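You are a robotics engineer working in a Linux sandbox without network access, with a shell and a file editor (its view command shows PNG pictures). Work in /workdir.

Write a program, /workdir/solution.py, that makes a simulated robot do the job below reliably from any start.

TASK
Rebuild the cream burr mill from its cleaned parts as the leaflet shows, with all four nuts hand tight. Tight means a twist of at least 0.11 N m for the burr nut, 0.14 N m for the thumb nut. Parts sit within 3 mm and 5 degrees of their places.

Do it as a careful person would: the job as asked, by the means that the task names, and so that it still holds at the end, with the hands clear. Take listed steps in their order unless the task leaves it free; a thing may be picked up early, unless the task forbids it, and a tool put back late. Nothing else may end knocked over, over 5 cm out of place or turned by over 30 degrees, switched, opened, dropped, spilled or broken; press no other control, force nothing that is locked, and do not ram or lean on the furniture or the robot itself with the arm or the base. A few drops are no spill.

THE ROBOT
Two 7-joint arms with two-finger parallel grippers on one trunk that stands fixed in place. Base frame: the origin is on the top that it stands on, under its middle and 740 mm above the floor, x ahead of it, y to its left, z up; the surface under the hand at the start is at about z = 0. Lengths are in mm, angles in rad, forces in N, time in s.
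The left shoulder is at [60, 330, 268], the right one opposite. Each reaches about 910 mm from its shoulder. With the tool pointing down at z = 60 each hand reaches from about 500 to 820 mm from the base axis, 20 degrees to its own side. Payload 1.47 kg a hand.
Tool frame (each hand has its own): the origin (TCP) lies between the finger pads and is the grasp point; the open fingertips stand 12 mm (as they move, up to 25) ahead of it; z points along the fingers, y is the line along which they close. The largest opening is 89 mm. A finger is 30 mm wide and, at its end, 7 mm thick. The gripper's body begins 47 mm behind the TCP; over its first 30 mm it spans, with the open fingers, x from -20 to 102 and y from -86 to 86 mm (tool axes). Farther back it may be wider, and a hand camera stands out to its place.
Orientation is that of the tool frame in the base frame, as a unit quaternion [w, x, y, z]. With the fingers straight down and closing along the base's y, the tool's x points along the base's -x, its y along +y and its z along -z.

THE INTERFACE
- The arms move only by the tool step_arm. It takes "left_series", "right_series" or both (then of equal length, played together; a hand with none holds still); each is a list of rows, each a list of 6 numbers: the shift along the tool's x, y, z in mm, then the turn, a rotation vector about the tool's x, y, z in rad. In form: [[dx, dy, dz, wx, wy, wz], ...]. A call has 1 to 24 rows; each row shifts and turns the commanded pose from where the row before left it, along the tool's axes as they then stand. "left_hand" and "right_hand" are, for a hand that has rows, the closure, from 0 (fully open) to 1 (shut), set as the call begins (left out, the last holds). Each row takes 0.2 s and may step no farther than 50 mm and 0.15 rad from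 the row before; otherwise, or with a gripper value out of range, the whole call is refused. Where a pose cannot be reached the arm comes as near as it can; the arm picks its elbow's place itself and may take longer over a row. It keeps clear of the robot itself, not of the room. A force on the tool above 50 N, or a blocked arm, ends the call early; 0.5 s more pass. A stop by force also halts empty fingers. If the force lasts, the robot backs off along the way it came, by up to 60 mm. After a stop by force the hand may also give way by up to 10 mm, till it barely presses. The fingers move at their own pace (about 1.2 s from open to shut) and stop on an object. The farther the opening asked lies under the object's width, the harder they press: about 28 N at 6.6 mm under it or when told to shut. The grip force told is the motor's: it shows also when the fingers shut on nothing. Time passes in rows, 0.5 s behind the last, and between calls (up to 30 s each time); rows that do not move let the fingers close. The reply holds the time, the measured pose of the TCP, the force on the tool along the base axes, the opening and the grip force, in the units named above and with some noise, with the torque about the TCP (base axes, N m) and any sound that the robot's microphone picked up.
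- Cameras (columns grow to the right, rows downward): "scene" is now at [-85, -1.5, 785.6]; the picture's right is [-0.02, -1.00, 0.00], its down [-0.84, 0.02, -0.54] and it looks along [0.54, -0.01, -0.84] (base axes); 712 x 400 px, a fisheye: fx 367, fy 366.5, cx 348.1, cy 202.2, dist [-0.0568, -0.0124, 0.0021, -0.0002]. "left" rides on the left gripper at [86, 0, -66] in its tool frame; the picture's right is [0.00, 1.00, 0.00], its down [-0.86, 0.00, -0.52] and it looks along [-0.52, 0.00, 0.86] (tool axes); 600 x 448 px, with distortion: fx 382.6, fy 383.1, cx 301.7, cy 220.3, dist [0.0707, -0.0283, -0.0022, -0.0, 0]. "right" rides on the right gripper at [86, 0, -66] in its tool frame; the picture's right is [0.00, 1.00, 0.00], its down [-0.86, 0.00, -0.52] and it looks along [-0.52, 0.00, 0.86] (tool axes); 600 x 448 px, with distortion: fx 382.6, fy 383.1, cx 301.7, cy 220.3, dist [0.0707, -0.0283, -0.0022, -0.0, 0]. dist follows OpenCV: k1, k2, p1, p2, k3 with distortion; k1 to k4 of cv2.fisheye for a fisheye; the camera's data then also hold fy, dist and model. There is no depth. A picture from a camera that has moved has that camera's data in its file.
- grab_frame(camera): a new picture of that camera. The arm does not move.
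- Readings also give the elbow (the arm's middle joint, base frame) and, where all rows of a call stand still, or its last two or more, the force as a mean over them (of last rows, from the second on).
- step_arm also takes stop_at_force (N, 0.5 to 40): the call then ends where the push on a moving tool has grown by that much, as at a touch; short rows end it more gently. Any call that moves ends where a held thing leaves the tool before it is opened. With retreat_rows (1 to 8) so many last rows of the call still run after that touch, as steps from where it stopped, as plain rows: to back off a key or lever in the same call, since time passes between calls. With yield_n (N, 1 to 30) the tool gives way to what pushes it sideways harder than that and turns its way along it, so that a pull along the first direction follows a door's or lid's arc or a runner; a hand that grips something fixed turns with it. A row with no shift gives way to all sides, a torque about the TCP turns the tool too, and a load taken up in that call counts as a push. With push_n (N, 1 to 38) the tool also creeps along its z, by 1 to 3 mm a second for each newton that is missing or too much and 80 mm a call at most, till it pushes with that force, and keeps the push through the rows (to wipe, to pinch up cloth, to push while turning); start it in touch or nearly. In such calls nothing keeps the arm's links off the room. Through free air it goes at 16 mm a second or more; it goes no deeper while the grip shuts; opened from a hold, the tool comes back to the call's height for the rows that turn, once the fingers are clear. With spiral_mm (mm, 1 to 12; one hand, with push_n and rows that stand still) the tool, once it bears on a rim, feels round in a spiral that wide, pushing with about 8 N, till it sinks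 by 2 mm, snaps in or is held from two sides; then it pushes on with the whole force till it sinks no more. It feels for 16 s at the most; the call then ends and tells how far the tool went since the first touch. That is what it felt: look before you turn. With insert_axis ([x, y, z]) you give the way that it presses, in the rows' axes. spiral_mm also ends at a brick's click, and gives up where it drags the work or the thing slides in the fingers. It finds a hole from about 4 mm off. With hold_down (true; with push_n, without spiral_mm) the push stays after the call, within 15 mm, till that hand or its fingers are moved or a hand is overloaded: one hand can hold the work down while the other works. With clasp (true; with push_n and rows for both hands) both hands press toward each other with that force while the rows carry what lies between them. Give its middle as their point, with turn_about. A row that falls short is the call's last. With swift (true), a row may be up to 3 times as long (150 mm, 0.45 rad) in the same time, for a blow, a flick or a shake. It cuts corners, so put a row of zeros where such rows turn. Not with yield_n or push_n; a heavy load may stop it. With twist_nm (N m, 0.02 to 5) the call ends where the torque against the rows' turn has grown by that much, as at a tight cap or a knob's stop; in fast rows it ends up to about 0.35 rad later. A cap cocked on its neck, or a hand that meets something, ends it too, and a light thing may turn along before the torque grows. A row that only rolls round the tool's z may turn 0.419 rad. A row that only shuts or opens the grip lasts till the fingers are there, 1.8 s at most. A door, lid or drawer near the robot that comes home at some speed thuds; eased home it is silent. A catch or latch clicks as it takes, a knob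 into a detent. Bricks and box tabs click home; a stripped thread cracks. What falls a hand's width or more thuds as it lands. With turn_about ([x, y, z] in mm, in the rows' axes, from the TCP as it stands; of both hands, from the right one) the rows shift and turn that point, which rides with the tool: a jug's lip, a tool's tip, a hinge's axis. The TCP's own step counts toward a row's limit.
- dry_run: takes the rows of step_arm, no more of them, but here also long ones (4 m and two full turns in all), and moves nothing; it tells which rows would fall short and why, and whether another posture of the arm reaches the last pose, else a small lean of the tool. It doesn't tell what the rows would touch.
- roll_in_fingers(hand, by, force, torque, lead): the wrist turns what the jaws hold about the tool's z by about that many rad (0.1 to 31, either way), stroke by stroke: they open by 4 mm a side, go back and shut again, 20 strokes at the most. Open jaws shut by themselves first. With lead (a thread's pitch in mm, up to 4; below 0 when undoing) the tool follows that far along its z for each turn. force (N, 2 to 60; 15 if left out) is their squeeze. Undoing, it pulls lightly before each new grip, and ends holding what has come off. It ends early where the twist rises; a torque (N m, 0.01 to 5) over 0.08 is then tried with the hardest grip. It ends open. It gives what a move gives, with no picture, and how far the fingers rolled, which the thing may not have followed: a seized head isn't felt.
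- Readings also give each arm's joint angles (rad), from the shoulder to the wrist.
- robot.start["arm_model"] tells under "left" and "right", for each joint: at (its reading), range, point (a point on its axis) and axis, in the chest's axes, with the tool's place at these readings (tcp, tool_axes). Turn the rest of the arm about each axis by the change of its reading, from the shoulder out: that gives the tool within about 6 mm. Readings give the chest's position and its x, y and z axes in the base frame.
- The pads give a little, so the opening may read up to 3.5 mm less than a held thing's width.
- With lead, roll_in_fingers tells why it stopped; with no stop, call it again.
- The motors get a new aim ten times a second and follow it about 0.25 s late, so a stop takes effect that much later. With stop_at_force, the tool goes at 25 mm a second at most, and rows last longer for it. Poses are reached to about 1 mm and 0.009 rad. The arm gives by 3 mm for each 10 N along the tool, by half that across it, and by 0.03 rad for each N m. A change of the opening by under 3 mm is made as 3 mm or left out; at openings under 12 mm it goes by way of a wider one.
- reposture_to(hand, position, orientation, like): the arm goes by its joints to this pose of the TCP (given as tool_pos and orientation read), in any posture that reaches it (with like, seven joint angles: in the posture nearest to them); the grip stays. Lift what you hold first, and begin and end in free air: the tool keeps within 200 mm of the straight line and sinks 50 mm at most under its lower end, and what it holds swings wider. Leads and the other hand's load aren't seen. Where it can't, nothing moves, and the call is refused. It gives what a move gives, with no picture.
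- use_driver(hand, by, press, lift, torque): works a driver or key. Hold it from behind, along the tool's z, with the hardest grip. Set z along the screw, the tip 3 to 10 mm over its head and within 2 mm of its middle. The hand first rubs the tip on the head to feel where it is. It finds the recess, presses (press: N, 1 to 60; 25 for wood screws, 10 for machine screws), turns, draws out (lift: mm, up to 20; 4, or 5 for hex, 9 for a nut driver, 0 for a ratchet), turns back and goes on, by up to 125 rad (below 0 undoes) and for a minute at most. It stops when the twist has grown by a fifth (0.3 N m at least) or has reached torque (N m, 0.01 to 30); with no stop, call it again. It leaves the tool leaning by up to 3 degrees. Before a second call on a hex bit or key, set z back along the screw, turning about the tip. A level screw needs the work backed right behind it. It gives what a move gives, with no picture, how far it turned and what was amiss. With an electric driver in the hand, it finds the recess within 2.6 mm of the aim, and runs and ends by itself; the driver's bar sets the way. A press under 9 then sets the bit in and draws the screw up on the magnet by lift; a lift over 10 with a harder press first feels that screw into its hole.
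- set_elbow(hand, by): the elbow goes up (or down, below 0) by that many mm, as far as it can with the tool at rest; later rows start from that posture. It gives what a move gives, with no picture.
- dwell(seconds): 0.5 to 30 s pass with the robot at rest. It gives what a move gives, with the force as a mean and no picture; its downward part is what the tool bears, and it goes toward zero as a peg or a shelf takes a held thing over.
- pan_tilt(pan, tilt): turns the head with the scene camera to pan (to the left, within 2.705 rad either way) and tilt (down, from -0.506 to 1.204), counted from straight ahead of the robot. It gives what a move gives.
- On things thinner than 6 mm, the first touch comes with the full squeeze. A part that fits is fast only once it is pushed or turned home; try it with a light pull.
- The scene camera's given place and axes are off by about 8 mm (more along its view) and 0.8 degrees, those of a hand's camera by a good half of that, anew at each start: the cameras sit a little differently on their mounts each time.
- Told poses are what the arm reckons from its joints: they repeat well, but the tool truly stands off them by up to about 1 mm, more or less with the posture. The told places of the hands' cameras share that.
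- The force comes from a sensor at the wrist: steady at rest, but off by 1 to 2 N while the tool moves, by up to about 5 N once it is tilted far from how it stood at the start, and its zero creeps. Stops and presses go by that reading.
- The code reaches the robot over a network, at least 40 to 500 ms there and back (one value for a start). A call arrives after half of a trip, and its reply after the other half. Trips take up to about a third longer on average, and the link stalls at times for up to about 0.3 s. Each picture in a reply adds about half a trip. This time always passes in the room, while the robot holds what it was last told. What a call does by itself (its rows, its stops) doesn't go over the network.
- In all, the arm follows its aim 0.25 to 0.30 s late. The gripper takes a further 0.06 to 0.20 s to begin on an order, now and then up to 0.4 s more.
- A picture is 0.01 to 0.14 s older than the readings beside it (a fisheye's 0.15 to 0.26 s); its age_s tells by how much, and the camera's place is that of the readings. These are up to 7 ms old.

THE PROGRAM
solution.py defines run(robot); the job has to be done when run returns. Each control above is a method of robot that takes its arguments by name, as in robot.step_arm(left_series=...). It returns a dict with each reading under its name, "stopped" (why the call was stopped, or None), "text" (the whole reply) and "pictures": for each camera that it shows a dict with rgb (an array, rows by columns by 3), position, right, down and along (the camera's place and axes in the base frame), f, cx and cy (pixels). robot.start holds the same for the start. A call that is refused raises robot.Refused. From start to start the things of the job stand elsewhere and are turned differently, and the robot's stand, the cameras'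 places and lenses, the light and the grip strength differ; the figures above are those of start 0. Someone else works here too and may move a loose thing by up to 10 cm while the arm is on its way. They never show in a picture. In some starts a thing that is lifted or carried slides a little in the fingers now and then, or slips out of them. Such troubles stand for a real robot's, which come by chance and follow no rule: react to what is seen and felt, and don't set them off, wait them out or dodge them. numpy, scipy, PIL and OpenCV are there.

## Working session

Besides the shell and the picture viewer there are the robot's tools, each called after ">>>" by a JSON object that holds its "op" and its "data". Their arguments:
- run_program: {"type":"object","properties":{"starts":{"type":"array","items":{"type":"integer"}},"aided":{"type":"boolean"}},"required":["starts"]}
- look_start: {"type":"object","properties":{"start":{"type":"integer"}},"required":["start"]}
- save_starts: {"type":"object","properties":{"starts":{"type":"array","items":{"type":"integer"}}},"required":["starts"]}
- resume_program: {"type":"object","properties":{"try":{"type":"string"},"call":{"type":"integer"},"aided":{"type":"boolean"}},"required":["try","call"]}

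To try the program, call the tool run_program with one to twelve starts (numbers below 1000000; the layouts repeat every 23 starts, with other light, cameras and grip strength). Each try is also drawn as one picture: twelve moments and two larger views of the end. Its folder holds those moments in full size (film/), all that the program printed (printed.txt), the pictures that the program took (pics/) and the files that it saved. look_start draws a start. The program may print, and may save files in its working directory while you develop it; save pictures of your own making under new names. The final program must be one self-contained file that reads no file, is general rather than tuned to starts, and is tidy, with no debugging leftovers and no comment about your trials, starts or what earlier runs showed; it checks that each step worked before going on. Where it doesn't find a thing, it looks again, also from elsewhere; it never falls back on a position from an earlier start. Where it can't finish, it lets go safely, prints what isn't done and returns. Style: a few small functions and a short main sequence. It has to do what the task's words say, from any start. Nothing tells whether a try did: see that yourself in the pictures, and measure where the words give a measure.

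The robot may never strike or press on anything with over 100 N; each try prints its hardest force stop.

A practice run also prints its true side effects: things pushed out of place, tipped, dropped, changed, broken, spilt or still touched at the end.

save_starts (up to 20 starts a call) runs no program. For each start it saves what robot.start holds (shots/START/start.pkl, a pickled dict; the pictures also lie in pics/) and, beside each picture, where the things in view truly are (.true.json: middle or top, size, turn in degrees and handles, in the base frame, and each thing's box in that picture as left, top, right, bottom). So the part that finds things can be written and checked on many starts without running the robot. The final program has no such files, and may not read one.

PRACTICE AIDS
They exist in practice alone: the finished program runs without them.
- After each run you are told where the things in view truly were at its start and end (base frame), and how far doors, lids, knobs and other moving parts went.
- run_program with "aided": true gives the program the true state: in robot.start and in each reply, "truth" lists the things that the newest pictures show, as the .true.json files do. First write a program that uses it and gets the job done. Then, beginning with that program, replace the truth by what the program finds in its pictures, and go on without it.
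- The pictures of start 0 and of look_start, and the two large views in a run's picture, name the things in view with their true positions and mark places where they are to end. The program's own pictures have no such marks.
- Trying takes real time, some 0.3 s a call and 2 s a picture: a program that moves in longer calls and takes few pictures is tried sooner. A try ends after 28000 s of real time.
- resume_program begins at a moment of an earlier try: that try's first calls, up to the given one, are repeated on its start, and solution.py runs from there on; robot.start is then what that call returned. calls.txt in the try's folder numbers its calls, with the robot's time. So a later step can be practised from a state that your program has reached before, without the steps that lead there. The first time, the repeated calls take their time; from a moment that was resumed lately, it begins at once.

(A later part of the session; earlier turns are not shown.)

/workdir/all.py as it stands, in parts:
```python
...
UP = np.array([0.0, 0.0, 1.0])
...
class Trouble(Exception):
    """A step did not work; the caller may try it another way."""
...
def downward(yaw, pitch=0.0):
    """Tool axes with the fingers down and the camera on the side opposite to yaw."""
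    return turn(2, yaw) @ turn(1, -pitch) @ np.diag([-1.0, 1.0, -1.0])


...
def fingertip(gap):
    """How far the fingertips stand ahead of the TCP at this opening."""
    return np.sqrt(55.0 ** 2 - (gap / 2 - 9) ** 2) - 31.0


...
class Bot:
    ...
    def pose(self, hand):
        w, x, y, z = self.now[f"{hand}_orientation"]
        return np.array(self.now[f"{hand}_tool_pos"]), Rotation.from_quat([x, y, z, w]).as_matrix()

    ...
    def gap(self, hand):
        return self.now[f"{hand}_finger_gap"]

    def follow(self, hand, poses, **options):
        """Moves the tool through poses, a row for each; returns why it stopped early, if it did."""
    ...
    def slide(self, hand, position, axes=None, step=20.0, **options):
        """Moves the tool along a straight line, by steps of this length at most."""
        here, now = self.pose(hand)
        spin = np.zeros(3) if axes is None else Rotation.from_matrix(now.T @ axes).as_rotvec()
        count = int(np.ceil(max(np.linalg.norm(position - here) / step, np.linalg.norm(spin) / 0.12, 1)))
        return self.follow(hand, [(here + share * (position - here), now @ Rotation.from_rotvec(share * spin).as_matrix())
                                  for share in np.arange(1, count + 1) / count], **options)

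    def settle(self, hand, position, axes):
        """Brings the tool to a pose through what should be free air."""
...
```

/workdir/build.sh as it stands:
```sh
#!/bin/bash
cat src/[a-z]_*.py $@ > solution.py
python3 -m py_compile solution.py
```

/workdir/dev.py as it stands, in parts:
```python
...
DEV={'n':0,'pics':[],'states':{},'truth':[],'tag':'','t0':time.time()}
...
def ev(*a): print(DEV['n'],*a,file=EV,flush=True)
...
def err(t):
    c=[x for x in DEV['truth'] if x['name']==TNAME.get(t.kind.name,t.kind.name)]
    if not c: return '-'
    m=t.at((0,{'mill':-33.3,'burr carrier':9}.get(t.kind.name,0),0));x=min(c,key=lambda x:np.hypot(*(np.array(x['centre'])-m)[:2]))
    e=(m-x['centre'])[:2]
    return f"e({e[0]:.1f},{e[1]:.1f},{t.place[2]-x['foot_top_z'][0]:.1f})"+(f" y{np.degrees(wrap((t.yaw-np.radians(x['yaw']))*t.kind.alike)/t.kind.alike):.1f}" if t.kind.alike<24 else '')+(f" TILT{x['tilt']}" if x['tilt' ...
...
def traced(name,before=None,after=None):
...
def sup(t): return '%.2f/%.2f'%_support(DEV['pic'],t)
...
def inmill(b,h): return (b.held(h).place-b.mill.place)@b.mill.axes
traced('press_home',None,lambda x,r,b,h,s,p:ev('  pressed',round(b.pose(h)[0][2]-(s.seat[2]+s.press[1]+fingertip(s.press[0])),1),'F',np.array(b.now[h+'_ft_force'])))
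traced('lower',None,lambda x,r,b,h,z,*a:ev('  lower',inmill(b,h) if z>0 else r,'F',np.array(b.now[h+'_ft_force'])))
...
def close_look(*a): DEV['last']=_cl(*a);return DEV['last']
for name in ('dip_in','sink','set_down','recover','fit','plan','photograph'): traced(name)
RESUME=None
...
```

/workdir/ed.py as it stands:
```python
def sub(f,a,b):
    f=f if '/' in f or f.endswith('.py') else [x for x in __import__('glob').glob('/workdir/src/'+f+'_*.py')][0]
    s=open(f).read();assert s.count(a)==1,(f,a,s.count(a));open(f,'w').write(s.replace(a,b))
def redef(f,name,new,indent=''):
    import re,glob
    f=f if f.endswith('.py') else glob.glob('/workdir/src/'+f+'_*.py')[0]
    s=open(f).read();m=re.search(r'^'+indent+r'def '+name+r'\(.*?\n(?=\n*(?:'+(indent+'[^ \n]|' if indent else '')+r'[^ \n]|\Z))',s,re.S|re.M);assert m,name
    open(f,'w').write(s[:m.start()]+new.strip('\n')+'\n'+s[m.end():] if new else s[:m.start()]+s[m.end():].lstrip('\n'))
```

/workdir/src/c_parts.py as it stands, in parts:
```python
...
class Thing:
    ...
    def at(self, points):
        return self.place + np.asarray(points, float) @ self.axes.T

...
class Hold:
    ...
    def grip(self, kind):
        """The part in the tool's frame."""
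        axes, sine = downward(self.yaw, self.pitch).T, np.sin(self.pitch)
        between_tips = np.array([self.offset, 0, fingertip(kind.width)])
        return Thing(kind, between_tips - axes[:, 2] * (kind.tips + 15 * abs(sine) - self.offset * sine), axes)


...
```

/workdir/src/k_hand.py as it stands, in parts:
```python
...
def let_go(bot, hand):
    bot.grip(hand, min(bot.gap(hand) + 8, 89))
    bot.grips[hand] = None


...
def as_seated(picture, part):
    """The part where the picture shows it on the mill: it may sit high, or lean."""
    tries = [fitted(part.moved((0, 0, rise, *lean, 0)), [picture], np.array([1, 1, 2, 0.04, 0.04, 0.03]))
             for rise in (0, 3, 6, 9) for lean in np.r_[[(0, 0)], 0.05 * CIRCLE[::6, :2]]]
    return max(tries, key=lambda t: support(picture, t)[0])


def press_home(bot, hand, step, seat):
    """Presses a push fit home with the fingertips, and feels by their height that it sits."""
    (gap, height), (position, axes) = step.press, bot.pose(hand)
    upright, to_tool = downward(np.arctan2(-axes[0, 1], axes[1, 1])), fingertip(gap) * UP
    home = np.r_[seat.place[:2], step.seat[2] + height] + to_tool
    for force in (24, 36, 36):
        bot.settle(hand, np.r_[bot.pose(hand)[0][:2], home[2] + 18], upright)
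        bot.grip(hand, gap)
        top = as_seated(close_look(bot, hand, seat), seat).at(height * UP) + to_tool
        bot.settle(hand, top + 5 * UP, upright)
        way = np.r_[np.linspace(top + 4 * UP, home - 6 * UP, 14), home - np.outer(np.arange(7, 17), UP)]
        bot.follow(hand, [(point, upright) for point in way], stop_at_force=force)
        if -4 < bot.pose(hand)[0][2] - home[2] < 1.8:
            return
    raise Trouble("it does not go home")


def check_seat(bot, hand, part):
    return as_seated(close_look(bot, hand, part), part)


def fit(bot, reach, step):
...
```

>>> {"op": "resume_program", "data": {"try": "030_start2", "call": 896, "aided": true}}

```text
start 2: the program ran to its end; ended at 1868 s after 102 calls; force stops 0; side effects: none; picture: runs/037_start2/film.png
truly, at the start (base frame, mm): burr mill middle [416.0, -218.0, 86.0], turned -106.0 degrees; dosing cup middle [135.0, -108.0, 26.0], turned -9.0 degrees; chute middle [544.0, -63.0, 17.0], turned 77.0 degrees; sweeper wheel middle [317.0, -91.0, 7.0], turned -90.0 degrees; cone burr middle [184.0, -222.0, 10.0], turned 46.0 degrees; burr carrier middle [354.0, -415.0, 8.0], turned 48.0 degrees; spacer middle [448.0, -506.0, 8.0], turned 155.0 degrees; bean tube middle [422.0, 234.0, 35.0], turned -76.0 degrees; bean tube stopper middle [328.0, 176.0, 15.0], turned 106.0 degrees; burr nut middle [177.0, 42.0, 9.0], turned 14.0 degrees; thumb nut middle [374.0, -593.0, 13.0], turned 116.0 degrees; thumb nut middle [363.0, -646.0, 13.0], turned 77.0 degrees; leaflet middle [583.0, -607.0, 133.0], turned -93.0 degrees
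truly, at the end (base frame, mm): burr mill middle [415.0, -219.0, 86.0], turned -106.0 degrees; dosing cup middle [356.0, -202.0, 40.0], turned -125.0 degrees; chute middle [370.0, -207.0, 92.0], turned -106.0 degrees; sweeper wheel middle [447.0, -228.0, 132.0], turned -91.0 degrees; cone burr middle [447.0, -228.0, 149.0], turned 86.0 degrees; burr carrier middle [440.0, -235.0, 149.0], turned 134.0 degrees; ring burr middle [448.0, -228.0, 157.0], turned 125.0 degrees; spacer middle [490.0, -241.0, 133.0], turned -84.0 degrees; spacer middle [437.0, -186.0, 133.0], turned -7.0 degrees; spacer middle [416.0, -259.0, 133.0], turned -114.0 degrees; bean tube middle [448.0, -228.0, 192.0], turned -121.0 degrees; bean tube stopper middle [448.0, -228.0, 234.0], turned 61.0 degrees; burr nut middle [447.0, -228.0, 168.0], turned 133.0 degrees; thumb nut middle [415.0, -259.0, 158.0], turned 176.0 degrees; thumb nut middle [489.0, -240.0, 158.0], turned 59.0 degrees; thumb nut middle [436.0, -185.0, 158.0], turned 150.0 degrees
```

```bash
cd /workdir && cut -c1-460 runs/037_start2/ev.txt | sed -n '15,60p'; grep -E "stop_at_force': (14|8|24|36)" runs/037_start2/log.txt | sed 's/q \[[^]]*\]//' | cut -c1-200
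```

```text
925  took 58.1 22.8 [-0.9 -0.2  0.4]
933   grip [-0.1 -0.1  0.1] t0 e(-0.7,0.9,0.5) 0.43/0.57
933   mill [ 0.2 -0.6  0. ] e(1.8,0.8,0.0) y-0.3 0.68/0.41 seat [-1.1  0.2  0.5]
936   grip [0. 0. 0.] t0 e(-0.4,1.4,-0.0) 0.41/0.57
936   mill [-0.   0.1  0. ] e(1.8,0.9,0.0) y-0.2 0.65/0.41 seat [-0.9  0.2  0.8]
940   grip [-0.2 -0.1  0.7] t0 e(0.2,0.1,2.2) TILT2 0.39/0.56
941   lower [ -0.4  -0.1 164.4] F [-0.4  1.   0.3]
945    seen [-0.3 -0.2  5.4] t2 e(-1.5,0.5,0.8) TILT3 0.41/0.97
950    seen [-0.1  0.5 -0.4] t1 e(-0.3,1.3,0.0) TILT1 0.37/0.99
952   pressed -1.8 F [-6.5 -2.  22.9]
953 ! step_arm stopped in row 2 (right hand): the held thing left the tool
956    seen [-1.1  0.2  0.6] t0 e(0.7,0.8,0.2) 0.36/1.00
956   seat [-1.1  0.2  0.6] t0 e(0.7,0.8,0.2) 0.36/1.00
956 STEP 14 stopper t=1800 real=169
956  take right pitch 0.0 cost 0.3 [327.5 178.9]
961   spot 2.5 e(0.2,0.5,0.0) 0.57/1.00 c0.98
964   spot 0.9 e(-0.6,1.1,0.0) 0.51/0.91 c0.85
968   spot 0.8 e(-0.8,0.3,0.0) 0.53/0.73 c0.97
971  took 19.7 21.4 [-0.7 -0.2  0.6]
980   grip [ 0.1 -0.3  0.3] t0 e(0.4,0.9,-0.0) 0.53/0.64
980   mill [0.5 0.  0. ] e(2.3,0.9,0.0) y-0.2 0.68/0.40 seat [-1.3 -0.   0.4]
983   grip [ 0.1  0.3 -0.1] t0 e(-0.6,0.7,0.4) 0.51/0.65
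983   mill [-0.2  0.2  0. ] e(2.1,1.2,0.0) y-0.2 0.64/0.40 seat [-1.2 -0.   0.6]
988   grip [-0.  -0.1  0. ] t0 e(-0.6,0.7,0.1) TILT1 0.50/0.64
989   lower [  0.5  -1.1 221.2] F [-0.6  0.7 -1.6]
993    seen [-0.3  0.1  3.5] t1 e(-0.4,0.9,0.7) TILT2 0.53/0.79
995   pressed 1.4 F [-1.9  0.   2.8]
997    seen [-0.5  0.7  0.6] t0 e(0.5,1.5,0.2) 0.55/0.96
997   seat [-0.5  0.7  0.6] t0 e(0.5,1.5,0.2) 0.55/0.96
997 TRUTH [('burr mill', [0.0, 171.0], 0), ('dosing cup', [14.0, 66.0], 0), ('chute', [74.0, 110.0], 2), ('sweeper wheel', [125.0, 139.0], 0), ('cone burr', [139.0, 159.0], 0), ('burr carrier', [141.0, 157.0], 0), ('ring burr', [146.0, 168.0], 0), ('spacer', [125.0, 141.0], 0), ('spacer', [125.0, 141.0], 0), ('spacer', [125.0, 141.0], 0), ('bean tube', [157.0, 227.0], 0), ('bean tube stopper', [219.0, 249.0], 0), ('burr nut', [159.0, 176.0], 0), ('thumb nu
997 END real=282 cpu=6
903 1709.8 step_arm {'left_series': (20, [0.34, -0.07, 8.67, 0.0, -0.07, -0.0]), 'stop_at_force': 14} [ -6.   -4.7 187.1] F [-2.3  1.5 -0.7] Tz 0.01 gap 49.0 22.4  
939 1769.3 step_arm {'right_series': (20, [5.4, 0.09, 9.92, 0.0, -0.07, 0.0]), 'stop_at_force': 14} [  0.1   0.2 226.1] F [-0.7  0.9  2.7] Tz 0.03 gap 58.1 22.9  
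941 1772.0 step_arm {'right_series': (10, [-0.11, -0.07, 14.59, 0.0, 0.0, 0.0]), 'stop_at_force': 8} [ -0.8   0.5 224.3] F [-0.4  1.   0.3] Tz 0.02 gap 58.1 22.7  stopped in row 6 (right hand): the fo
947 1784.8 step_arm {'right_series': (24, [-1.84, 0.11, 27.73, -0.0, -0.0, 0.0]), 'stop_at_force': 24} [ -0.6  -0.4 250.6] F [-1.5 -0.2  2.9] Tz 0.05 gap 47.6 0.4  stopped in row 22 (right hand): the 
952 1795.6 step_arm {'right_series': (24, [-0.84, 0.65, 21.33, 0.0, -0.01, -0.0]), 'stop_at_force': 36} [ -1.3   0.6 246.3] F [-6.5 -2.  22.9] Tz -0.02 gap 58.5 9.5  
987 1850.9 step_arm {'right_series': (20, [-0.36, -0.95, 9.67, 0.0, -0.07, -0.0]), 'stop_at_force': 14} [  0.2  -1.3 267.5] F [-2.7 -0.4  4.6] Tz 0.0 gap 19.7 21.2  
989 1853.8 step_arm {'right_series': (7, [-0.04, -0.03, 10.48, 0.0, 0.0, 0.0]), 'stop_at_force': 8} [  0.2  -0.9 264.6] F [-0.6  0.7 -1.6] Tz 0.02 gap 19.7 21.5  stopped in row 7 (right hand): the for
995 1865.4 step_arm {'right_series': (24, [-0.17, -0.37, 24.63, -0.01, -0.0, 0.0]), 'stop_at_force': 24} [  0.   -0.9 259.7] F [-1.9  0.   2.8] Tz 0.03 gap 31.6 1.4  stopped in row 22 (right hand): th
```

```bash
cd /workdir
python3 - <<'E'
from ed import *
redef('k','press_home','''
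def press_home(bot, hand, step, seat):
    """Presses a push fit with the fingertips, harder each time, till the camera shows it home."""
    (gap, height), axes = step.press, bot.pose(hand)[1]
    upright, to_tool = downward(np.arctan2(-axes[0, 1], axes[1, 1])), fingertip(gap) * UP
    home = np.r_[seat.place[:2], step.seat[2] + height] + to_tool
    for tried, force in enumerate((24, 32, 38, None)):
        bot.slide(hand, np.r_[bot.pose(hand)[0][:2], home[2] + 18], upright, step=5)
        bot.grip(hand, gap)
        seen = as_seated(close_look(bot, hand, seat), seat)
        if tried and seen.place[2] < step.seat[2] + 2 and seen.tilt < 0.05:
            return
        if not force:
            raise Trouble("it does not go home")
        top = seen.at(height * UP) + to_tool
        bot.settle(hand, top + 5 * UP, upright)
        way = np.r_[np.linspace(top + 4 * UP, home - 5 * UP, 16), home - np.outer(np.arange(6, 14), UP)]
        bot.follow(hand, [(point, upright) for point in way], stop_at_force=force)
        if bot.gap(hand) > gap + 4:
            let_go(bot, hand)
''')
sub('dev.py',"for name in ('dip_in',","traced('as_seated',None,lambda x,r,p,t:DEV['tag']=='press_home' and ev('   seen',r.place-t.place,f't{np.degrees(r.tilt):.0f}',err(r),sup(r)))\nfor name in ('dip_in',")
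E
./build.sh dev.py
```

```text
(no output)
```

>>> {"op": "run_program", "data": {"starts": [0,1,3,4,5,6,7,8,9,10,11,12], "aided": true}}

```text
start 0: the program ran to its end; ended at 1765 s after 1043 calls; force stops 0; side effects: none; picture: runs/038_start0/film.png
truly, at the start (base frame, mm): burr mill middle [274.0, -129.0, 86.0], turned 32.0 degrees; dosing cup middle [151.0, 116.0, 26.0], turned 50.0 degrees; chute middle [102.0, 173.0, 17.0], turned 73.0 degrees; sweeper wheel middle [121.0, -246.0, 7.0], turned 1.0 degrees; cone burr middle [-52.0, -149.0, 10.0], turned 176.0 degrees; burr carrier middle [322.0, -512.0, 8.0], turned 143.0 degrees; ring burr middle [604.0, -549.0, 11.0], turned -174.0 degrees; spacer middle [416.0, -205.0, 8.0], turned -141.0 degrees; spacer middle [552.0, -478.0, 8.0], turned 43.0 degrees; spacer middle [407.0, -383.0, 8.0], turned 30.0 degrees; bean tube middle [55.0, -103.0, 35.0], turned 34.0 degrees; bean tube stopper middle [108.0, 36.0, 15.0], turned -155.0 degrees; burr nut middle [33.0, 92.0, 9.0], turned 97.0 degrees; thumb nut middle [258.0, -344.0, 13.0], turned 124.0 degrees; thumb nut middle [448.0, -296.0, 13.0], turned 81.0 degrees; thumb nut middle [402.0, -28.0, 13.0], turned -152.0 degrees
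truly, at the end (base frame, mm): burr mill middle [274.0, -127.0, 86.0], turned 32.0 degrees; dosing cup middle [306.0, -179.0, 40.0], turned -114.0 degrees; chute middle [298.0, -167.0, 92.0], turned 32.0 degrees; burr carrier middle [266.0, -99.0, 149.0], turned -88.0 degrees; spacer middle [300.0, -98.0, 133.0], turned -22.0 degrees; spacer middle [235.0, -138.0, 133.0], turned 130.0 degrees; bean tube middle [256.0, -99.0, 192.0], turned -144.0 degrees; bean tube stopper middle [256.0, -100.0, 234.0], turned 178.0 degrees; thumb nut middle [235.0, -138.0, 158.0], turned 122.0 degrees; thumb nut middle [300.0, -98.0, 158.0], turned 114.0 degrees; thumb nut middle [233.0, -62.0, 158.0], turned 71.0 degrees
sweeper wheel: it does not go in; trying again
sweeper wheel: it does not go in; trying again
sweeper wheel: it does not go in; trying again
cone burr: the arm did not keep to its way (stopped in row 4 (right hand): the held thing left the tool; the commanded pose is now the measured one); trying again
cone burr: it is not to be seen; trying again
The mill is rebuilt.

start 1: the program ran to its end; ended at 195 s after 128 calls; force stops 0; side effects: none; picture: runs/038_start1/film.png
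truly, at the start (base frame, mm): burr mill middle [296.0, -222.0, 86.0], turned -45.0 degrees; dosing cup middle [97.0, -52.0, 26.0], turned -30.0 degrees; chute middle [51.0, -231.0, 17.0], turned 117.0 degrees; sweeper wheel middle [278.0, -88.0, 7.0], turned 43.0 degrees; cone burr middle [-90.0, -185.0, 10.0], turned -77.0 degrees; burr carrier middle [539.0, -358.0, 8.0], turned 46.0 degrees; ring burr middle [477.0, -543.0, 11.0], turned 63.0 degrees; spacer middle [458.0, -204.0, 8.0], turned -22.0 degrees; bean tube middle [131.0, 57.0, 35.0], turned 40.0 degrees; bean tube stopper middle [77.0, 141.0, 15.0], turned -172.0 degrees; burr nut middle [370.0, 23.0, 9.0], turned 113.0 degrees; thumb nut middle [376.0, -562.0, 13.0], turned -106.0 degrees; thumb nut middle [392.0, -323.0, 13.0], turned -153.0 degrees; thumb nut middle [488.0, -172.0, 13.0], turned 123.0 degrees
truly, at the end (base frame, mm): burr mill middle [296.0, -222.0, 86.0], turned -45.0 degrees; dosing cup middle [253.0, -266.0, 40.0], turned -120.0 degrees; chute middle [51.0, -231.0, 17.0], turned 117.0 degrees; sweeper wheel middle [278.0, -88.0, 7.0], turned 43.0 degrees; cone burr middle [-90.0, -185.0, 10.0], turned -77.0 degrees; burr carrier middle [539.0, -358.0, 8.0], turned 46.0 degrees; ring burr middle [477.0, -543.0, 11.0], turned 63.0 degrees; spacer middle [176.0, -368.0, 8.0], turned -161.0 degrees; spacer middle [458.0, -204.0, 8.0], turned -22.0 degrees; spacer middle [230.0, -396.0, 8.0], turned -106.0 degrees; bean tube middle [131.0, 57.0, 35.0], turned 40.0 degrees; bean tube stopper middle [77.0, 141.0, 15.0], turned -172.0 degrees; burr nut middle [370.0, 23.0, 9.0], turned 113.0 degrees; thumb nut middle [392.0, -323.0, 13.0], turned -153.0 degrees; thumb nut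 middle [488.0, -172.0, 13.0], turned 123.0 degrees
chute: the hand does not get there; trying again
chute: no hand gets at it; trying again
chute: the hand does not get there; trying again
chute: no hand gets at it; trying again
chute: the hand does not get there; trying again
chute: no hand gets at it; trying again
Not done: chute, sweeper wheel, cone burr, burr nut, spacer, spacer, spacer, burr carrier, thumb nut, thumb nut, thumb nut, ring burr, bean tube, stopper

start 3: the program ran to its end; ended at 607 s after 373 calls; force stops 0; side effects: none; picture: runs/038_start3/film.png
truly, at the start (base frame, mm): burr mill middle [365.0, 142.0, 86.0], turned -87.0 degrees; dosing cup middle [148.0, 52.0, 26.0], turned 135.0 degrees; chute middle [137.0, 205.0, 17.0], turned 161.0 degrees; burr carrier middle [425.0, -86.0, 8.0], turned -59.0 degrees; ring burr middle [430.0, -290.0, 11.0], turned -151.0 degrees; spacer middle [325.0, -300.0, 8.0], turned -16.0 degrees; bean tube middle [314.0, 635.0, 35.0], turned -32.0 degrees; bean tube stopper middle [437.0, 297.0, 15.0], turned -35.0 degrees; burr nut middle [423.0, 555.0, 9.0], turned 60.0 degrees; thumb nut middle [134.0, -55.0, 13.0], turned -128.0 degrees; thumb nut middle [222.0, 1.0, 13.0], turned -174.0 degrees; thumb nut middle [267.0, -175.0, 13.0], turned -108.0 degrees; leaflet middle [658.0, -113.0, 133.0], turned -87.0 degrees
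truly, at the end (base frame, mm): burr mill middle [364.0, 140.0, 86.0], turned -86.0 degrees; burr carrier middle [425.0, -86.0, 8.0], turned -59.0 degrees; ring burr middle [430.0, -290.0, 11.0], turned -151.0 degrees; spacer middle [333.0, -293.0, 8.0], turned -2.0 degrees; bean tube middle [314.0, 635.0, 35.0], turned -32.0 degrees; bean tube stopper middle [437.0, 297.0, 15.0], turned -35.0 degrees; thumb nut middle [134.0, -55.0, 13.0], turned -128.0 degrees; thumb nut middle [222.0, 1.0, 13.0], turned -174.0 degrees; thumb nut middle [267.0, -175.0, 13.0], turned -108.0 degrees; leaflet middle [658.0, -113.0, 133.0], turned -87.0 degrees
 in g
    if after: after(x,r,*a,**k)
              ~~~~~^^^^^^^^^^^^
  File "solution.py", line 1774, in <lambda>
    traced('take',lambda b,p,r:ev(' take',r.hand,f'pitch {r.hold.pitch} cost {r.cost:.1f}',p.place[:2]),lambda x,_,b,p,r:ev(' took',b.gap(r.hand),b.now[r.hand+'_gripper_force'],b.grips[r.hand].place-r.hold.grip(p.kind).place))
                                                                                                                                                                                 ^^^^^^^^^^^^^^^^^^^^^
AttributeError: 'NoneType' object has no attribute 'place'

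start 4: the program ran to its end; ended at 829 s after 479 calls; force stops 0; side effects: none; picture: runs/038_start4/film.png
truly, at the start (base frame, mm): burr mill middle [357.0, -27.0, 86.0], turned -32.0 degrees; dosing cup middle [133.0, -142.0, 26.0], turned 150.0 degrees; chute middle [-38.0, 125.0, 17.0], turned -111.0 degrees; sweeper wheel middle [74.0, -56.0, 7.0], turned 17.0 degrees; cone burr middle [204.0, -233.0, 10.0], turned -167.0 degrees; burr carrier middle [486.0, -204.0, 8.0], turned -19.0 degrees; ring burr middle [401.0, -410.0, 11.0], turned 25.0 degrees; spacer middle [372.0, -181.0, 8.0], turned -90.0 degrees; spacer middle [273.0, -207.0, 8.0], turned 94.0 degrees; spacer middle [563.0, -336.0, 8.0], turned -17.0 degrees; bean tube middle [168.0, -27.0, 35.0], turned 25.0 degrees; bean tube stopper middle [86.0, 78.0, 15.0], turned -83.0 degrees; burr nut middle [206.0, -91.0, 9.0], turned 118.0 degrees; thumb nut middle [427.0, -325.0, 13.0], turned -125.0 degrees; thumb nut middle [454.0, -516.0, 13.0], turned 16.0 degrees; thumb nut middle [672.0, -349.0, 13.0], turned -99.0 degrees
truly, at the end (base frame, mm): burr mill middle [357.0, -27.0, 86.0], turned -32.0 degrees; dosing cup middle [325.0, -79.0, 40.0], turned 103.0 degrees; chute middle [332.0, -66.0, 92.0], turned -32.0 degrees; sweeper wheel middle [263.0, 114.0, 7.0], turned -135.0 degrees; cone burr middle [204.0, -233.0, 10.0], turned -167.0 degrees; burr carrier middle [486.0, -204.0, 8.0], turned -19.0 degrees; ring burr middle [401.0, -410.0, 11.0], turned 25.0 degrees; spacer middle [273.0, -207.0, 8.0], turned 94.0 degrees; bean tube middle [168.0, -27.0, 35.0], turned 25.0 degrees; bean tube stopper middle [86.0, 78.0, 15.0], turned -83.0 degrees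; burr nut middle [206.0, -91.0, 9.0], turned 118.0 degrees; thumb nut middle [427.0, -325.0, 13.0], turned -125.0 degrees; thumb nut middle [454.0, -516.0, 13.0], turned 16.0 degrees
sweeper wheel: it does not go in; trying again
sweeper wheel: it does not go in; trying again
sweeper wheel: it does not go in; trying again
sweeper wheel: it does not go in; trying again
sweeper wheel: it does not go in; trying again
sweeper wheel: it does not go in; trying again
Not done: sweeper wheel, cone burr, burr nut, spacer, spacer, spacer, burr carrier, thumb nut, thumb nut, thumb nut, ring burr, bean tube, stopper

start 5: the program ran to its end; ended at 1751 s after 1001 calls; force stops 0; side effects: none; picture: runs/038_start5/film.png
truly, at the start (base frame, mm): burr mill middle [216.0, 250.0, 86.0], turned -142.0 degrees; dosing cup middle [121.0, 89.0, 26.0], turned 56.0 degrees; chute middle [237.0, 44.0, 17.0], turned -88.0 degrees; sweeper wheel middle [355.0, 157.0, 7.0], turned 8.0 degrees; cone burr middle [-131.0, 2.0, 10.0], turned -132.0 degrees; burr carrier middle [370.0, 479.0, 8.0], turned -67.0 degrees; ring burr middle [444.0, 392.0, 11.0], turned -179.0 degrees; spacer middle [398.0, 330.0, 8.0], turned 139.0 degrees; spacer middle [666.0, 410.0, 8.0], turned -33.0 degrees; spacer middle [601.0, 567.0, 8.0], turned -113.0 degrees; bean tube middle [-44.0, 241.0, 35.0], turned -9.0 degrees; bean tube stopper middle [122.0, -178.0, 15.0], turned 67.0 degrees; burr nut middle [44.0, 97.0, 9.0], turned 38.0 degrees; thumb nut middle [575.0, 425.0, 13.0], turned 81.0 degrees; thumb nut middle [551.0, 375.0, 13.0], turned -158.0 degrees; thumb nut middle [274.0, 365.0, 13.0], turned 72.0 degrees
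truly, at the end (base frame, mm): burr mill middle [216.0, 250.0, 86.0], turned -142.0 degrees; dosing cup middle [367.0, 258.0, 26.0], turned -109.0 degrees; chute middle [237.0, 44.0, 17.0], turned -88.0 degrees; sweeper wheel middle [355.0, 157.0, 7.0], turned 8.0 degrees; cone burr middle [-131.0, 2.0, 10.0], turned -132.0 degrees; burr carrier middle [370.0, 479.0, 8.0], turned -67.0 degrees; ring burr middle [444.0, 392.0, 11.0], turned -179.0 degrees; bean tube middle [-44.0, 241.0, 35.0], turned -9.0 degrees; bean tube stopper middle [122.0, -178.0, 15.0], turned 67.0 degrees; burr nut middle [44.0, 97.0, 9.0], turned 38.0 degrees; thumb nut middle [274.0, 365.0, 13.0], turned 72.0 degrees
dosing cup: the hand does not get there; trying again
dosing cup: the hand does not get there; trying again
dosing cup: no hand gets at it; trying again
dosing cup: the hand does not get there; trying again
dosing cup: the hand does not get there; trying again
dosing cup: no hand gets at it; trying again
Not done: dosing cup, chute, sweeper wheel, cone burr, burr nut, spacer, spacer, spacer, burr carrier, thumb nut, thumb nut, thumb nut, ring burr, bean tube, stopper

start 6: the program ran to its end; ended at 2048 s after 1336 calls; force stops 0; side effects: none; picture: runs/038_start6/film.png
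truly, at the start (base frame, mm): burr mill middle [295.0, 213.0, 86.0], turned -71.0 degrees; dosing cup middle [176.0, 380.0, 26.0], turned 122.0 degrees; chute middle [276.0, 361.0, 17.0], turned -171.0 degrees; sweeper wheel middle [84.0, 656.0, 7.0], turned -146.0 degrees; cone burr middle [388.0, 676.0, 10.0], turned -7.0 degrees; burr carrier middle [329.0, 40.0, 8.0], turned 84.0 degrees; ring burr middle [176.0, 41.0, 11.0], turned -82.0 degrees; spacer middle [340.0, 412.0, 8.0], turned 143.0 degrees; spacer middle [381.0, 346.0, 8.0], turned 9.0 degrees; bean tube middle [289.0, 695.0, 35.0], turned 19.0 degrees; bean tube stopper middle [139.0, 221.0, 15.0], turned 91.0 degrees; burr nut middle [161.0, 515.0, 9.0], turned -25.0 degrees; thumb nut middle [217.0, -143.0, 13.0], turned 43.0 degrees; thumb nut middle [233.0, 10.0, 13.0], turned 72.0 degrees; thumb nut middle [119.0, -159.0, 13.0], turned -101.0 degrees; leaflet middle [547.0, -58.0, 133.0], turned -84.0 degrees
truly, at the end (base frame, mm): burr mill middle [280.0, 215.0, 86.0], turned -75.0 degrees; dosing cup middle [221.0, 199.0, 40.0], turned -148.0 degrees; chute middle [235.0, 203.0, 92.0], turned -75.0 degrees; sweeper wheel middle [312.0, 223.0, 132.0], turned 94.0 degrees; cone burr middle [312.0, 223.0, 149.0], turned -105.0 degrees; burr carrier middle [329.0, 40.0, 8.0], turned 84.0 degrees; ring burr middle [176.0, 41.0, 11.0], turned -82.0 degrees; bean tube middle [289.0, 695.0, 35.0], turned 19.0 degrees; bean tube stopper middle [139.0, 221.0, 15.0], turned 91.0 degrees; burr nut middle [312.0, 223.0, 175.0], turned -93.0 degrees; thumb nut middle [217.0, -143.0, 13.0], turned 43.0 degrees; thumb nut middle [233.0, 10.0, 13.0], turned 72.0 degrees; thumb nut middle [119.0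, -159.0, 13.0], turned -101.0 degrees
chute: it does not go in; trying again
chute: it does not go in; trying again
burr nut: it does not go in; trying again
burr nut: it is not to be seen; trying again
burr nut: it is not to be seen; trying again
burr nut: it is not to be seen; trying again
burr nut: it is not to be seen; trying again
burr nut: it is not to be seen; trying again
Not done: burr nut, spacer, spacer, spacer, burr carrier, thumb nut, thumb nut, thumb nut, ring burr, bean tube, stopper

start 7: the program ran to its end; ended at 407 s after 219 calls; force stops 0; side effects: none; picture: runs/038_start7/film.png
truly, at the start (base frame, mm): burr mill middle [380.0, -203.0, 86.0], turned -72.0 degrees; dosing cup middle [225.0, 29.0, 26.0], turned -78.0 degrees; chute middle [158.0, 203.0, 17.0], turned -100.0 degrees; sweeper wheel middle [258.0, -60.0, 7.0], turned -173.0 degrees; cone burr middle [516.0, -73.0, 10.0], turned -8.0 degrees; burr carrier middle [421.0, -398.0, 8.0], turned -127.0 degrees; ring burr middle [272.0, -486.0, 11.0], turned -36.0 degrees; spacer middle [365.0, -534.0, 8.0], turned 122.0 degrees; spacer middle [403.0, -638.0, 8.0], turned 94.0 degrees; spacer middle [114.0, -543.0, 8.0], turned 71.0 degrees; bean tube middle [335.0, 112.0, 35.0], turned 134.0 degrees; bean tube stopper middle [426.0, 238.0, 15.0], turned -104.0 degrees; burr nut middle [513.0, 78.0, 9.0], turned -32.0 degrees; thumb nut middle [239.0, -145.0, 13.0], turned -15.0 degrees; thumb nut middle [201.0, -372.0, 13.0], turned -76.0 degrees; thumb nut middle [237.0, -320.0, 13.0], turned 21.0 degrees
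truly, at the end (base frame, mm): burr mill middle [380.0, -203.0, 86.0], turned -72.0 degrees; dosing cup middle [322.0, -222.0, 40.0], turned 180.0 degrees; chute middle [336.0, -218.0, 92.0], turned -72.0 degrees; sweeper wheel middle [412.0, -192.0, 132.0], turned 159.0 degrees; cone burr middle [516.0, -74.0, 10.0], turned -5.0 degrees; burr carrier middle [421.0, -398.0, 8.0], turned -127.0 degrees; bean tube middle [335.0, 112.0, 35.0], turned 134.0 degrees; bean tube stopper middle [426.0, 238.0, 15.0], turned -104.0 degrees; burr nut middle [513.0, 78.0, 9.0], turned -32.0 degrees; thumb nut middle [239.0, -145.0, 13.0], turned -15.0 degrees; thumb nut middle [237.0, -320.0, 13.0], turned 21.0 degrees; leaflet middle [650.0, -426.0, 133.0], turned -91.0 degrees
 in g
    if after: after(x,r,*a,**k)
              ~~~~~^^^^^^^^^^^^
  File "solution.py", line 1774, in <lambda>
    traced('take',lambda b,p,r:ev(' take',r.hand,f'pitch {r.hold.pitch} cost {r.cost:.1f}',p.place[:2]),lambda x,_,b,p,r:ev(' took',b.gap(r.hand),b.now[r.hand+'_gripper_force'],b.grips[r.hand].place-r.hold.grip(p.kind).place))
                                                                                                                                                                                 ^^^^^^^^^^^^^^^^^^^^^
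AttributeError: 'NoneType' object has no attribute 'place'

start 8: the program ran to its end; ended at 1919 s after 1011 calls; force stops 8, the hardest at 56 N; side effects: none; picture: runs/038_start8/film.png
truly, at the start (base frame, mm): burr mill middle [267.0, 251.0, 86.0], turned 46.0 degrees; dosing cup middle [531.0, 230.0, 26.0], turned -178.0 degrees; chute middle [157.0, 180.0, 17.0], turned 63.0 degrees; sweeper wheel middle [420.0, 137.0, 7.0], turned 90.0 degrees; cone burr middle [-38.0, 151.0, 10.0], turned 64.0 degrees; burr carrier middle [475.0, 381.0, 8.0], turned -55.0 degrees; ring burr middle [582.0, 412.0, 11.0], turned 135.0 degrees; spacer middle [576.0, 538.0, 8.0], turned -32.0 degrees; bean tube middle [191.0, 110.0, 35.0], turned 137.0 degrees; bean tube stopper middle [72.0, -144.0, 15.0], turned -100.0 degrees; burr nut middle [146.0, -92.0, 9.0], turned -22.0 degrees; thumb nut middle [448.0, 525.0, 13.0], turned -163.0 degrees; thumb nut middle [411.0, 319.0, 13.0], turned 153.0 degrees; leaflet middle [209.0, 642.0, 133.0], turned 48.0 degrees
truly, at the end (base frame, mm): burr mill middle [269.0, 251.0, 86.0], turned 46.0 degrees; dosing cup middle [312.0, 209.0, 40.0], turned 153.0 degrees; chute middle [302.0, 219.0, 92.0], turned 46.0 degrees; sweeper wheel middle [244.0, 274.0, 132.0], turned 122.0 degrees; cone burr middle [245.0, 274.0, 149.0], turned 1.0 degrees; burr carrier middle [475.0, 381.0, 8.0], turned -55.0 degrees; ring burr middle [582.0, 412.0, 11.0], turned 135.0 degrees; bean tube middle [94.0, 125.0, 35.0], turned 137.0 degrees; bean tube stopper middle [72.0, -144.0, 15.0], turned -100.0 degrees; burr nut middle [146.0, -92.0, 9.0], turned -22.0 degrees; thumb nut middle [411.0, 319.0, 13.0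], turned 153.0 degrees
cone burr: it does not go in; trying again
cone burr: it is not where it was; trying again
cone burr: it is not where it was; trying again
cone burr: it is not where it was; trying again
cone burr: it is not in the fingers; trying again
cone burr: it is not where it was; trying again
Not done: cone burr, burr nut, spacer, spacer, spacer, burr carrier, thumb nut, thumb nut, thumb nut, ring burr, bean tube, stopper

start 9: the program ran to its end; ended at 2264 s after 1295 calls; force stops 0; side effects: none; picture: runs/038_start9/film.png
truly, at the start (base frame, mm): burr mill middle [227.0, 262.0, 86.0], turned 46.0 degrees; dosing cup middle [29.0, 180.0, 26.0], turned 82.0 degrees; chute middle [432.0, 172.0, 17.0], turned 126.0 degrees; sweeper wheel middle [315.0, 367.0, 7.0], turned 27.0 degrees; cone burr middle [358.0, 182.0, 10.0], turned -23.0 degrees; burr carrier middle [727.0, 364.0, 8.0], turned -28.0 degrees; ring burr middle [395.0, 505.0, 11.0], turned -124.0 degrees; spacer middle [442.0, 292.0, 8.0], turned -71.0 degrees; spacer middle [594.0, 355.0, 8.0], turned -54.0 degrees; spacer middle [515.0, 563.0, 8.0], turned 174.0 degrees; bean tube middle [191.0, 26.0, 35.0], turned 58.0 degrees; bean tube stopper middle [348.0, 31.0, 15.0], turned -89.0 degrees; burr nut middle [143.0, -30.0, 9.0], turned 159.0 degrees; thumb nut middle [555.0, 547.0, 13.0], turned 94.0 degrees; thumb nut middle [349.0, 414.0, 13.0], turned 133.0 degrees; thumb nut middle [455.0, 63.0, 13.0], turned 24.0 degrees
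truly, at the end (base frame, mm): burr mill middle [228.0, 258.0, 86.0], turned 44.0 degrees; dosing cup middle [271.0, 215.0, 40.0], turned 56.0 degrees; chute middle [261.0, 225.0, 92.0], turned 44.0 degrees; sweeper wheel middle [205.0, 282.0, 132.0], turned 113.0 degrees; cone burr middle [205.0, 281.0, 149.0], turned 145.0 degrees; burr carrier middle [727.0, 364.0, 8.0], turned -28.0 degrees; ring burr middle [395.0, 505.0, 11.0], turned -124.0 degrees; bean tube middle [191.0, 26.0, 35.0], turned 58.0 degrees; bean tube stopper middle [348.0, 31.0, 15.0], turned -89.0 degrees; burr nut middle [205.0, 282.0, 175.0], turned 60.0 degrees; thumb nut middle [455.0, 63.0, 13.0], turned 24.0 degrees
chute: the mill's front was not felt; trying again
chute: it does not go in; trying again
chute: it does not go in; trying again
chute: the mill's front was not felt; trying again
sweeper wheel: it is not where it was; trying again
cone burr: it does not go in; trying again
burr nut: it does not go in; trying again
burr nut: it is not to be seen; trying again
burr nut: it is not to be seen; trying again
burr nut: it is not to be seen; trying again
burr nut: it is not to be seen; trying again
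burr nut: it is not to be seen; trying again
Not done: burr nut, spacer, spacer, spacer, burr carrier, thumb nut, thumb nut, thumb nut, ring burr, bean tube, stopper

start 10: the program ran to its end; ended at 1016 s after 506 calls; force stops 0; side effects: none; picture: runs/038_start10/film.png
truly, at the start (base frame, mm): burr mill middle [417.0, 159.0, 86.0], turned -80.0 degrees; dosing cup middle [133.0, 17.0, 26.0], turned -118.0 degrees; chute middle [261.0, 172.0, 17.0], turned 138.0 degrees; sweeper wheel middle [401.0, 459.0, 7.0], turned -14.0 degrees; cone burr middle [512.0, 556.0, 10.0], turned -166.0 degrees; burr carrier middle [326.0, -24.0, 8.0], turned -80.0 degrees; ring burr middle [197.0, -163.0, 11.0], turned 17.0 degrees; bean tube middle [527.0, 390.0, 35.0], turned -155.0 degrees; bean tube stopper middle [378.0, 303.0, 15.0], turned -2.0 degrees; burr nut middle [538.0, 293.0, 9.0], turned -83.0 degrees; thumb nut middle [313.0, -225.0, 13.0], turned -53.0 degrees; thumb nut middle [349.0, -306.0, 13.0], turned 180.0 degrees; thumb nut middle [428.0, -61.0, 13.0], turned -33.0 degrees; leaflet middle [602.0, -231.0, 133.0], turned -86.0 degrees
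truly, at the end (base frame, mm): burr mill middle [414.0, 152.0, 86.0], turned -76.0 degrees; dosing cup middle [355.0, 138.0, 40.0], turned 63.0 degrees; chute middle [368.0, 141.0, 92.0], turned -76.0 degrees; sweeper wheel middle [603.0, 184.0, 7.0], turned -47.0 degrees; cone burr middle [512.0, 556.0, 10.0], turned -166.0 degrees; burr carrier middle [326.0, -24.0, 8.0], turned -80.0 degrees; ring burr middle [197.0, -163.0, 11.0], turned 17.0 degrees; bean tube middle [527.0, 390.0, 35.0], turned -155.0 degrees; bean tube stopper middle [378.0, 303.0, 15.0], turned -2.0 degrees; burr nut middle [538.0, 293.0, 9.0], turned -83.0 degrees; thumb nut middle [313.0, -225.0, 13.0], turned -53.0 degrees; thumb nut middle [349.0, -306.0, 13.0], turned 180.0 degrees; thumb nut middle [428.0, -61.0, 13.0], turned -33.0 degrees
chute: it does not go in; trying again
chute: it is not to be seen; trying again
sweeper wheel: it does not go in; trying again
sweeper wheel: it does not go in; trying again
sweeper wheel: it does not go in; trying again
sweeper wheel: it does not go in; trying again
sweeper wheel: it does not go in; trying again
sweeper wheel: it does not go in; trying again
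Not done: sweeper wheel, cone burr, burr nut, spacer, spacer, spacer, burr carrier, thumb nut, thumb nut, thumb nut, ring burr, bean tube, stopper

start 11: the program ran to its end; ended at 658 s after 428 calls; force stops 0; side effects: none; picture: runs/038_start11/film.png
truly, at the start (base frame, mm): burr mill middle [366.0, -60.0, 86.0], turned -43.0 degrees; dosing cup middle [81.0, -156.0, 26.0], turned 144.0 degrees; chute middle [239.0, -12.0, 17.0], turned 71.0 degrees; sweeper wheel middle [340.0, 95.0, 7.0], turned -97.0 degrees; cone burr middle [115.0, -250.0, 10.0], turned -35.0 degrees; burr carrier middle [198.0, -396.0, 8.0], turned 120.0 degrees; ring burr middle [494.0, -348.0, 11.0], turned 17.0 degrees; spacer middle [518.0, -117.0, 8.0], turned 45.0 degrees; spacer middle [385.0, -263.0, 8.0], turned 150.0 degrees; spacer middle [532.0, -512.0, 8.0], turned -131.0 degrees; bean tube middle [43.0, 149.0, 35.0], turned -96.0 degrees; bean tube stopper middle [-108.0, -90.0, 15.0], turned -139.0 degrees; burr nut middle [75.0, 45.0, 9.0], turned -36.0 degrees; thumb nut middle [201.0, -107.0, 13.0], turned 1.0 degrees; thumb nut middle [597.0, -360.0, 13.0], turned 177.0 degrees; thumb nut middle [344.0, -351.0, 13.0], turned 15.0 degrees
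truly, at the end (base frame, mm): burr mill middle [366.0, -60.0, 86.0], turned -43.0 degrees; dosing cup middle [324.0, -105.0, 40.0], turned 26.0 degrees; chute middle [334.0, -94.0, 92.0], turned -43.0 degrees; sweeper wheel middle [388.0, -36.0, 132.0], turned 71.0 degrees; cone burr middle [389.0, -36.0, 149.0], turned -32.0 degrees; burr carrier middle [198.0, -396.0, 8.0], turned 120.0 degrees; spacer middle [210.0, 11.0, 7.0], turned 105.0 degrees; bean tube middle [43.0, 149.0, 35.0], turned -96.0 degrees; bean tube stopper middle [-108.0, -90.0, 15.0], turned -139.0 degrees; thumb nut middle [201.0, -107.0, 13.0], turned 1.0 degrees; thumb nut middle [344.0, -351.0, 13.0], turned 15.0 degrees
spacer: it does not go in; trying again
 in g
    if after: after(x,r,*a,**k)
              ~~~~~^^^^^^^^^^^^
  File "solution.py", line 1774, in <lambda>
    traced('take',lambda b,p,r:ev(' take',r.hand,f'pitch {r.hold.pitch} cost {r.cost:.1f}',p.place[:2]),lambda x,_,b,p,r:ev(' took',b.gap(r.hand),b.now[r.hand+'_gripper_force'],b.grips[r.hand].place-r.hold.grip(p.kind).place))
                                                                                                                                                                                 ^^^^^^^^^^^^^^^^^^^^^
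AttributeError: 'NoneType' object has no attribute 'place'

start 12: the program ran to its end; ended at 1349 s after 825 calls; force stops 0; side effects: none; picture: runs/038_start12/film.png
truly, at the start (base frame, mm): burr mill middle [433.0, 129.0, 86.0], turned -94.0 degrees; dosing cup middle [539.0, 389.0, 26.0], turned -16.0 degrees; chute middle [329.0, 595.0, 17.0], turned -122.0 degrees; sweeper wheel middle [302.0, 269.0, 7.0], turned -46.0 degrees; cone burr middle [483.0, 502.0, 10.0], turned 18.0 degrees; burr carrier middle [329.0, -52.0, 8.0], turned -129.0 degrees; ring burr middle [184.0, -88.0, 11.0], turned -159.0 degrees; bean tube middle [396.0, 425.0, 35.0], turned -28.0 degrees; bean tube stopper middle [149.0, 255.0, 15.0], turned 21.0 degrees; burr nut middle [215.0, 220.0, 9.0], turned -8.0 degrees; thumb nut middle [280.0, -208.0, 13.0], turned -57.0 degrees; thumb nut middle [279.0, -259.0, 13.0], turned -140.0 degrees; thumb nut middle [143.0, 31.0, 13.0], turned 3.0 degrees; leaflet middle [570.0, -253.0, 133.0], turned -89.0 degrees
truly, at the end (base frame, mm): burr mill middle [434.0, 129.0, 86.0], turned -94.0 degrees; dosing cup middle [373.0, 134.0, 40.0], turned 160.0 degrees; chute middle [387.0, 133.0, 92.0], turned -94.0 degrees; burr carrier middle [476.0, 127.0, 149.0], turned -94.0 degrees; bean tube middle [467.0, 128.0, 192.0], turned -61.0 degrees; bean tube stopper middle [467.0, 129.0, 234.0], turned 2.0 degrees; thumb nut middle [447.0, 167.0, 158.0], turned -23.0 degrees; thumb nut middle [442.0, 91.0, 158.0], turned -101.0 degrees
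sweeper wheel: it is not where it was; trying again
sweeper wheel: it does not go in; trying again
The mill is rebuilt.
```

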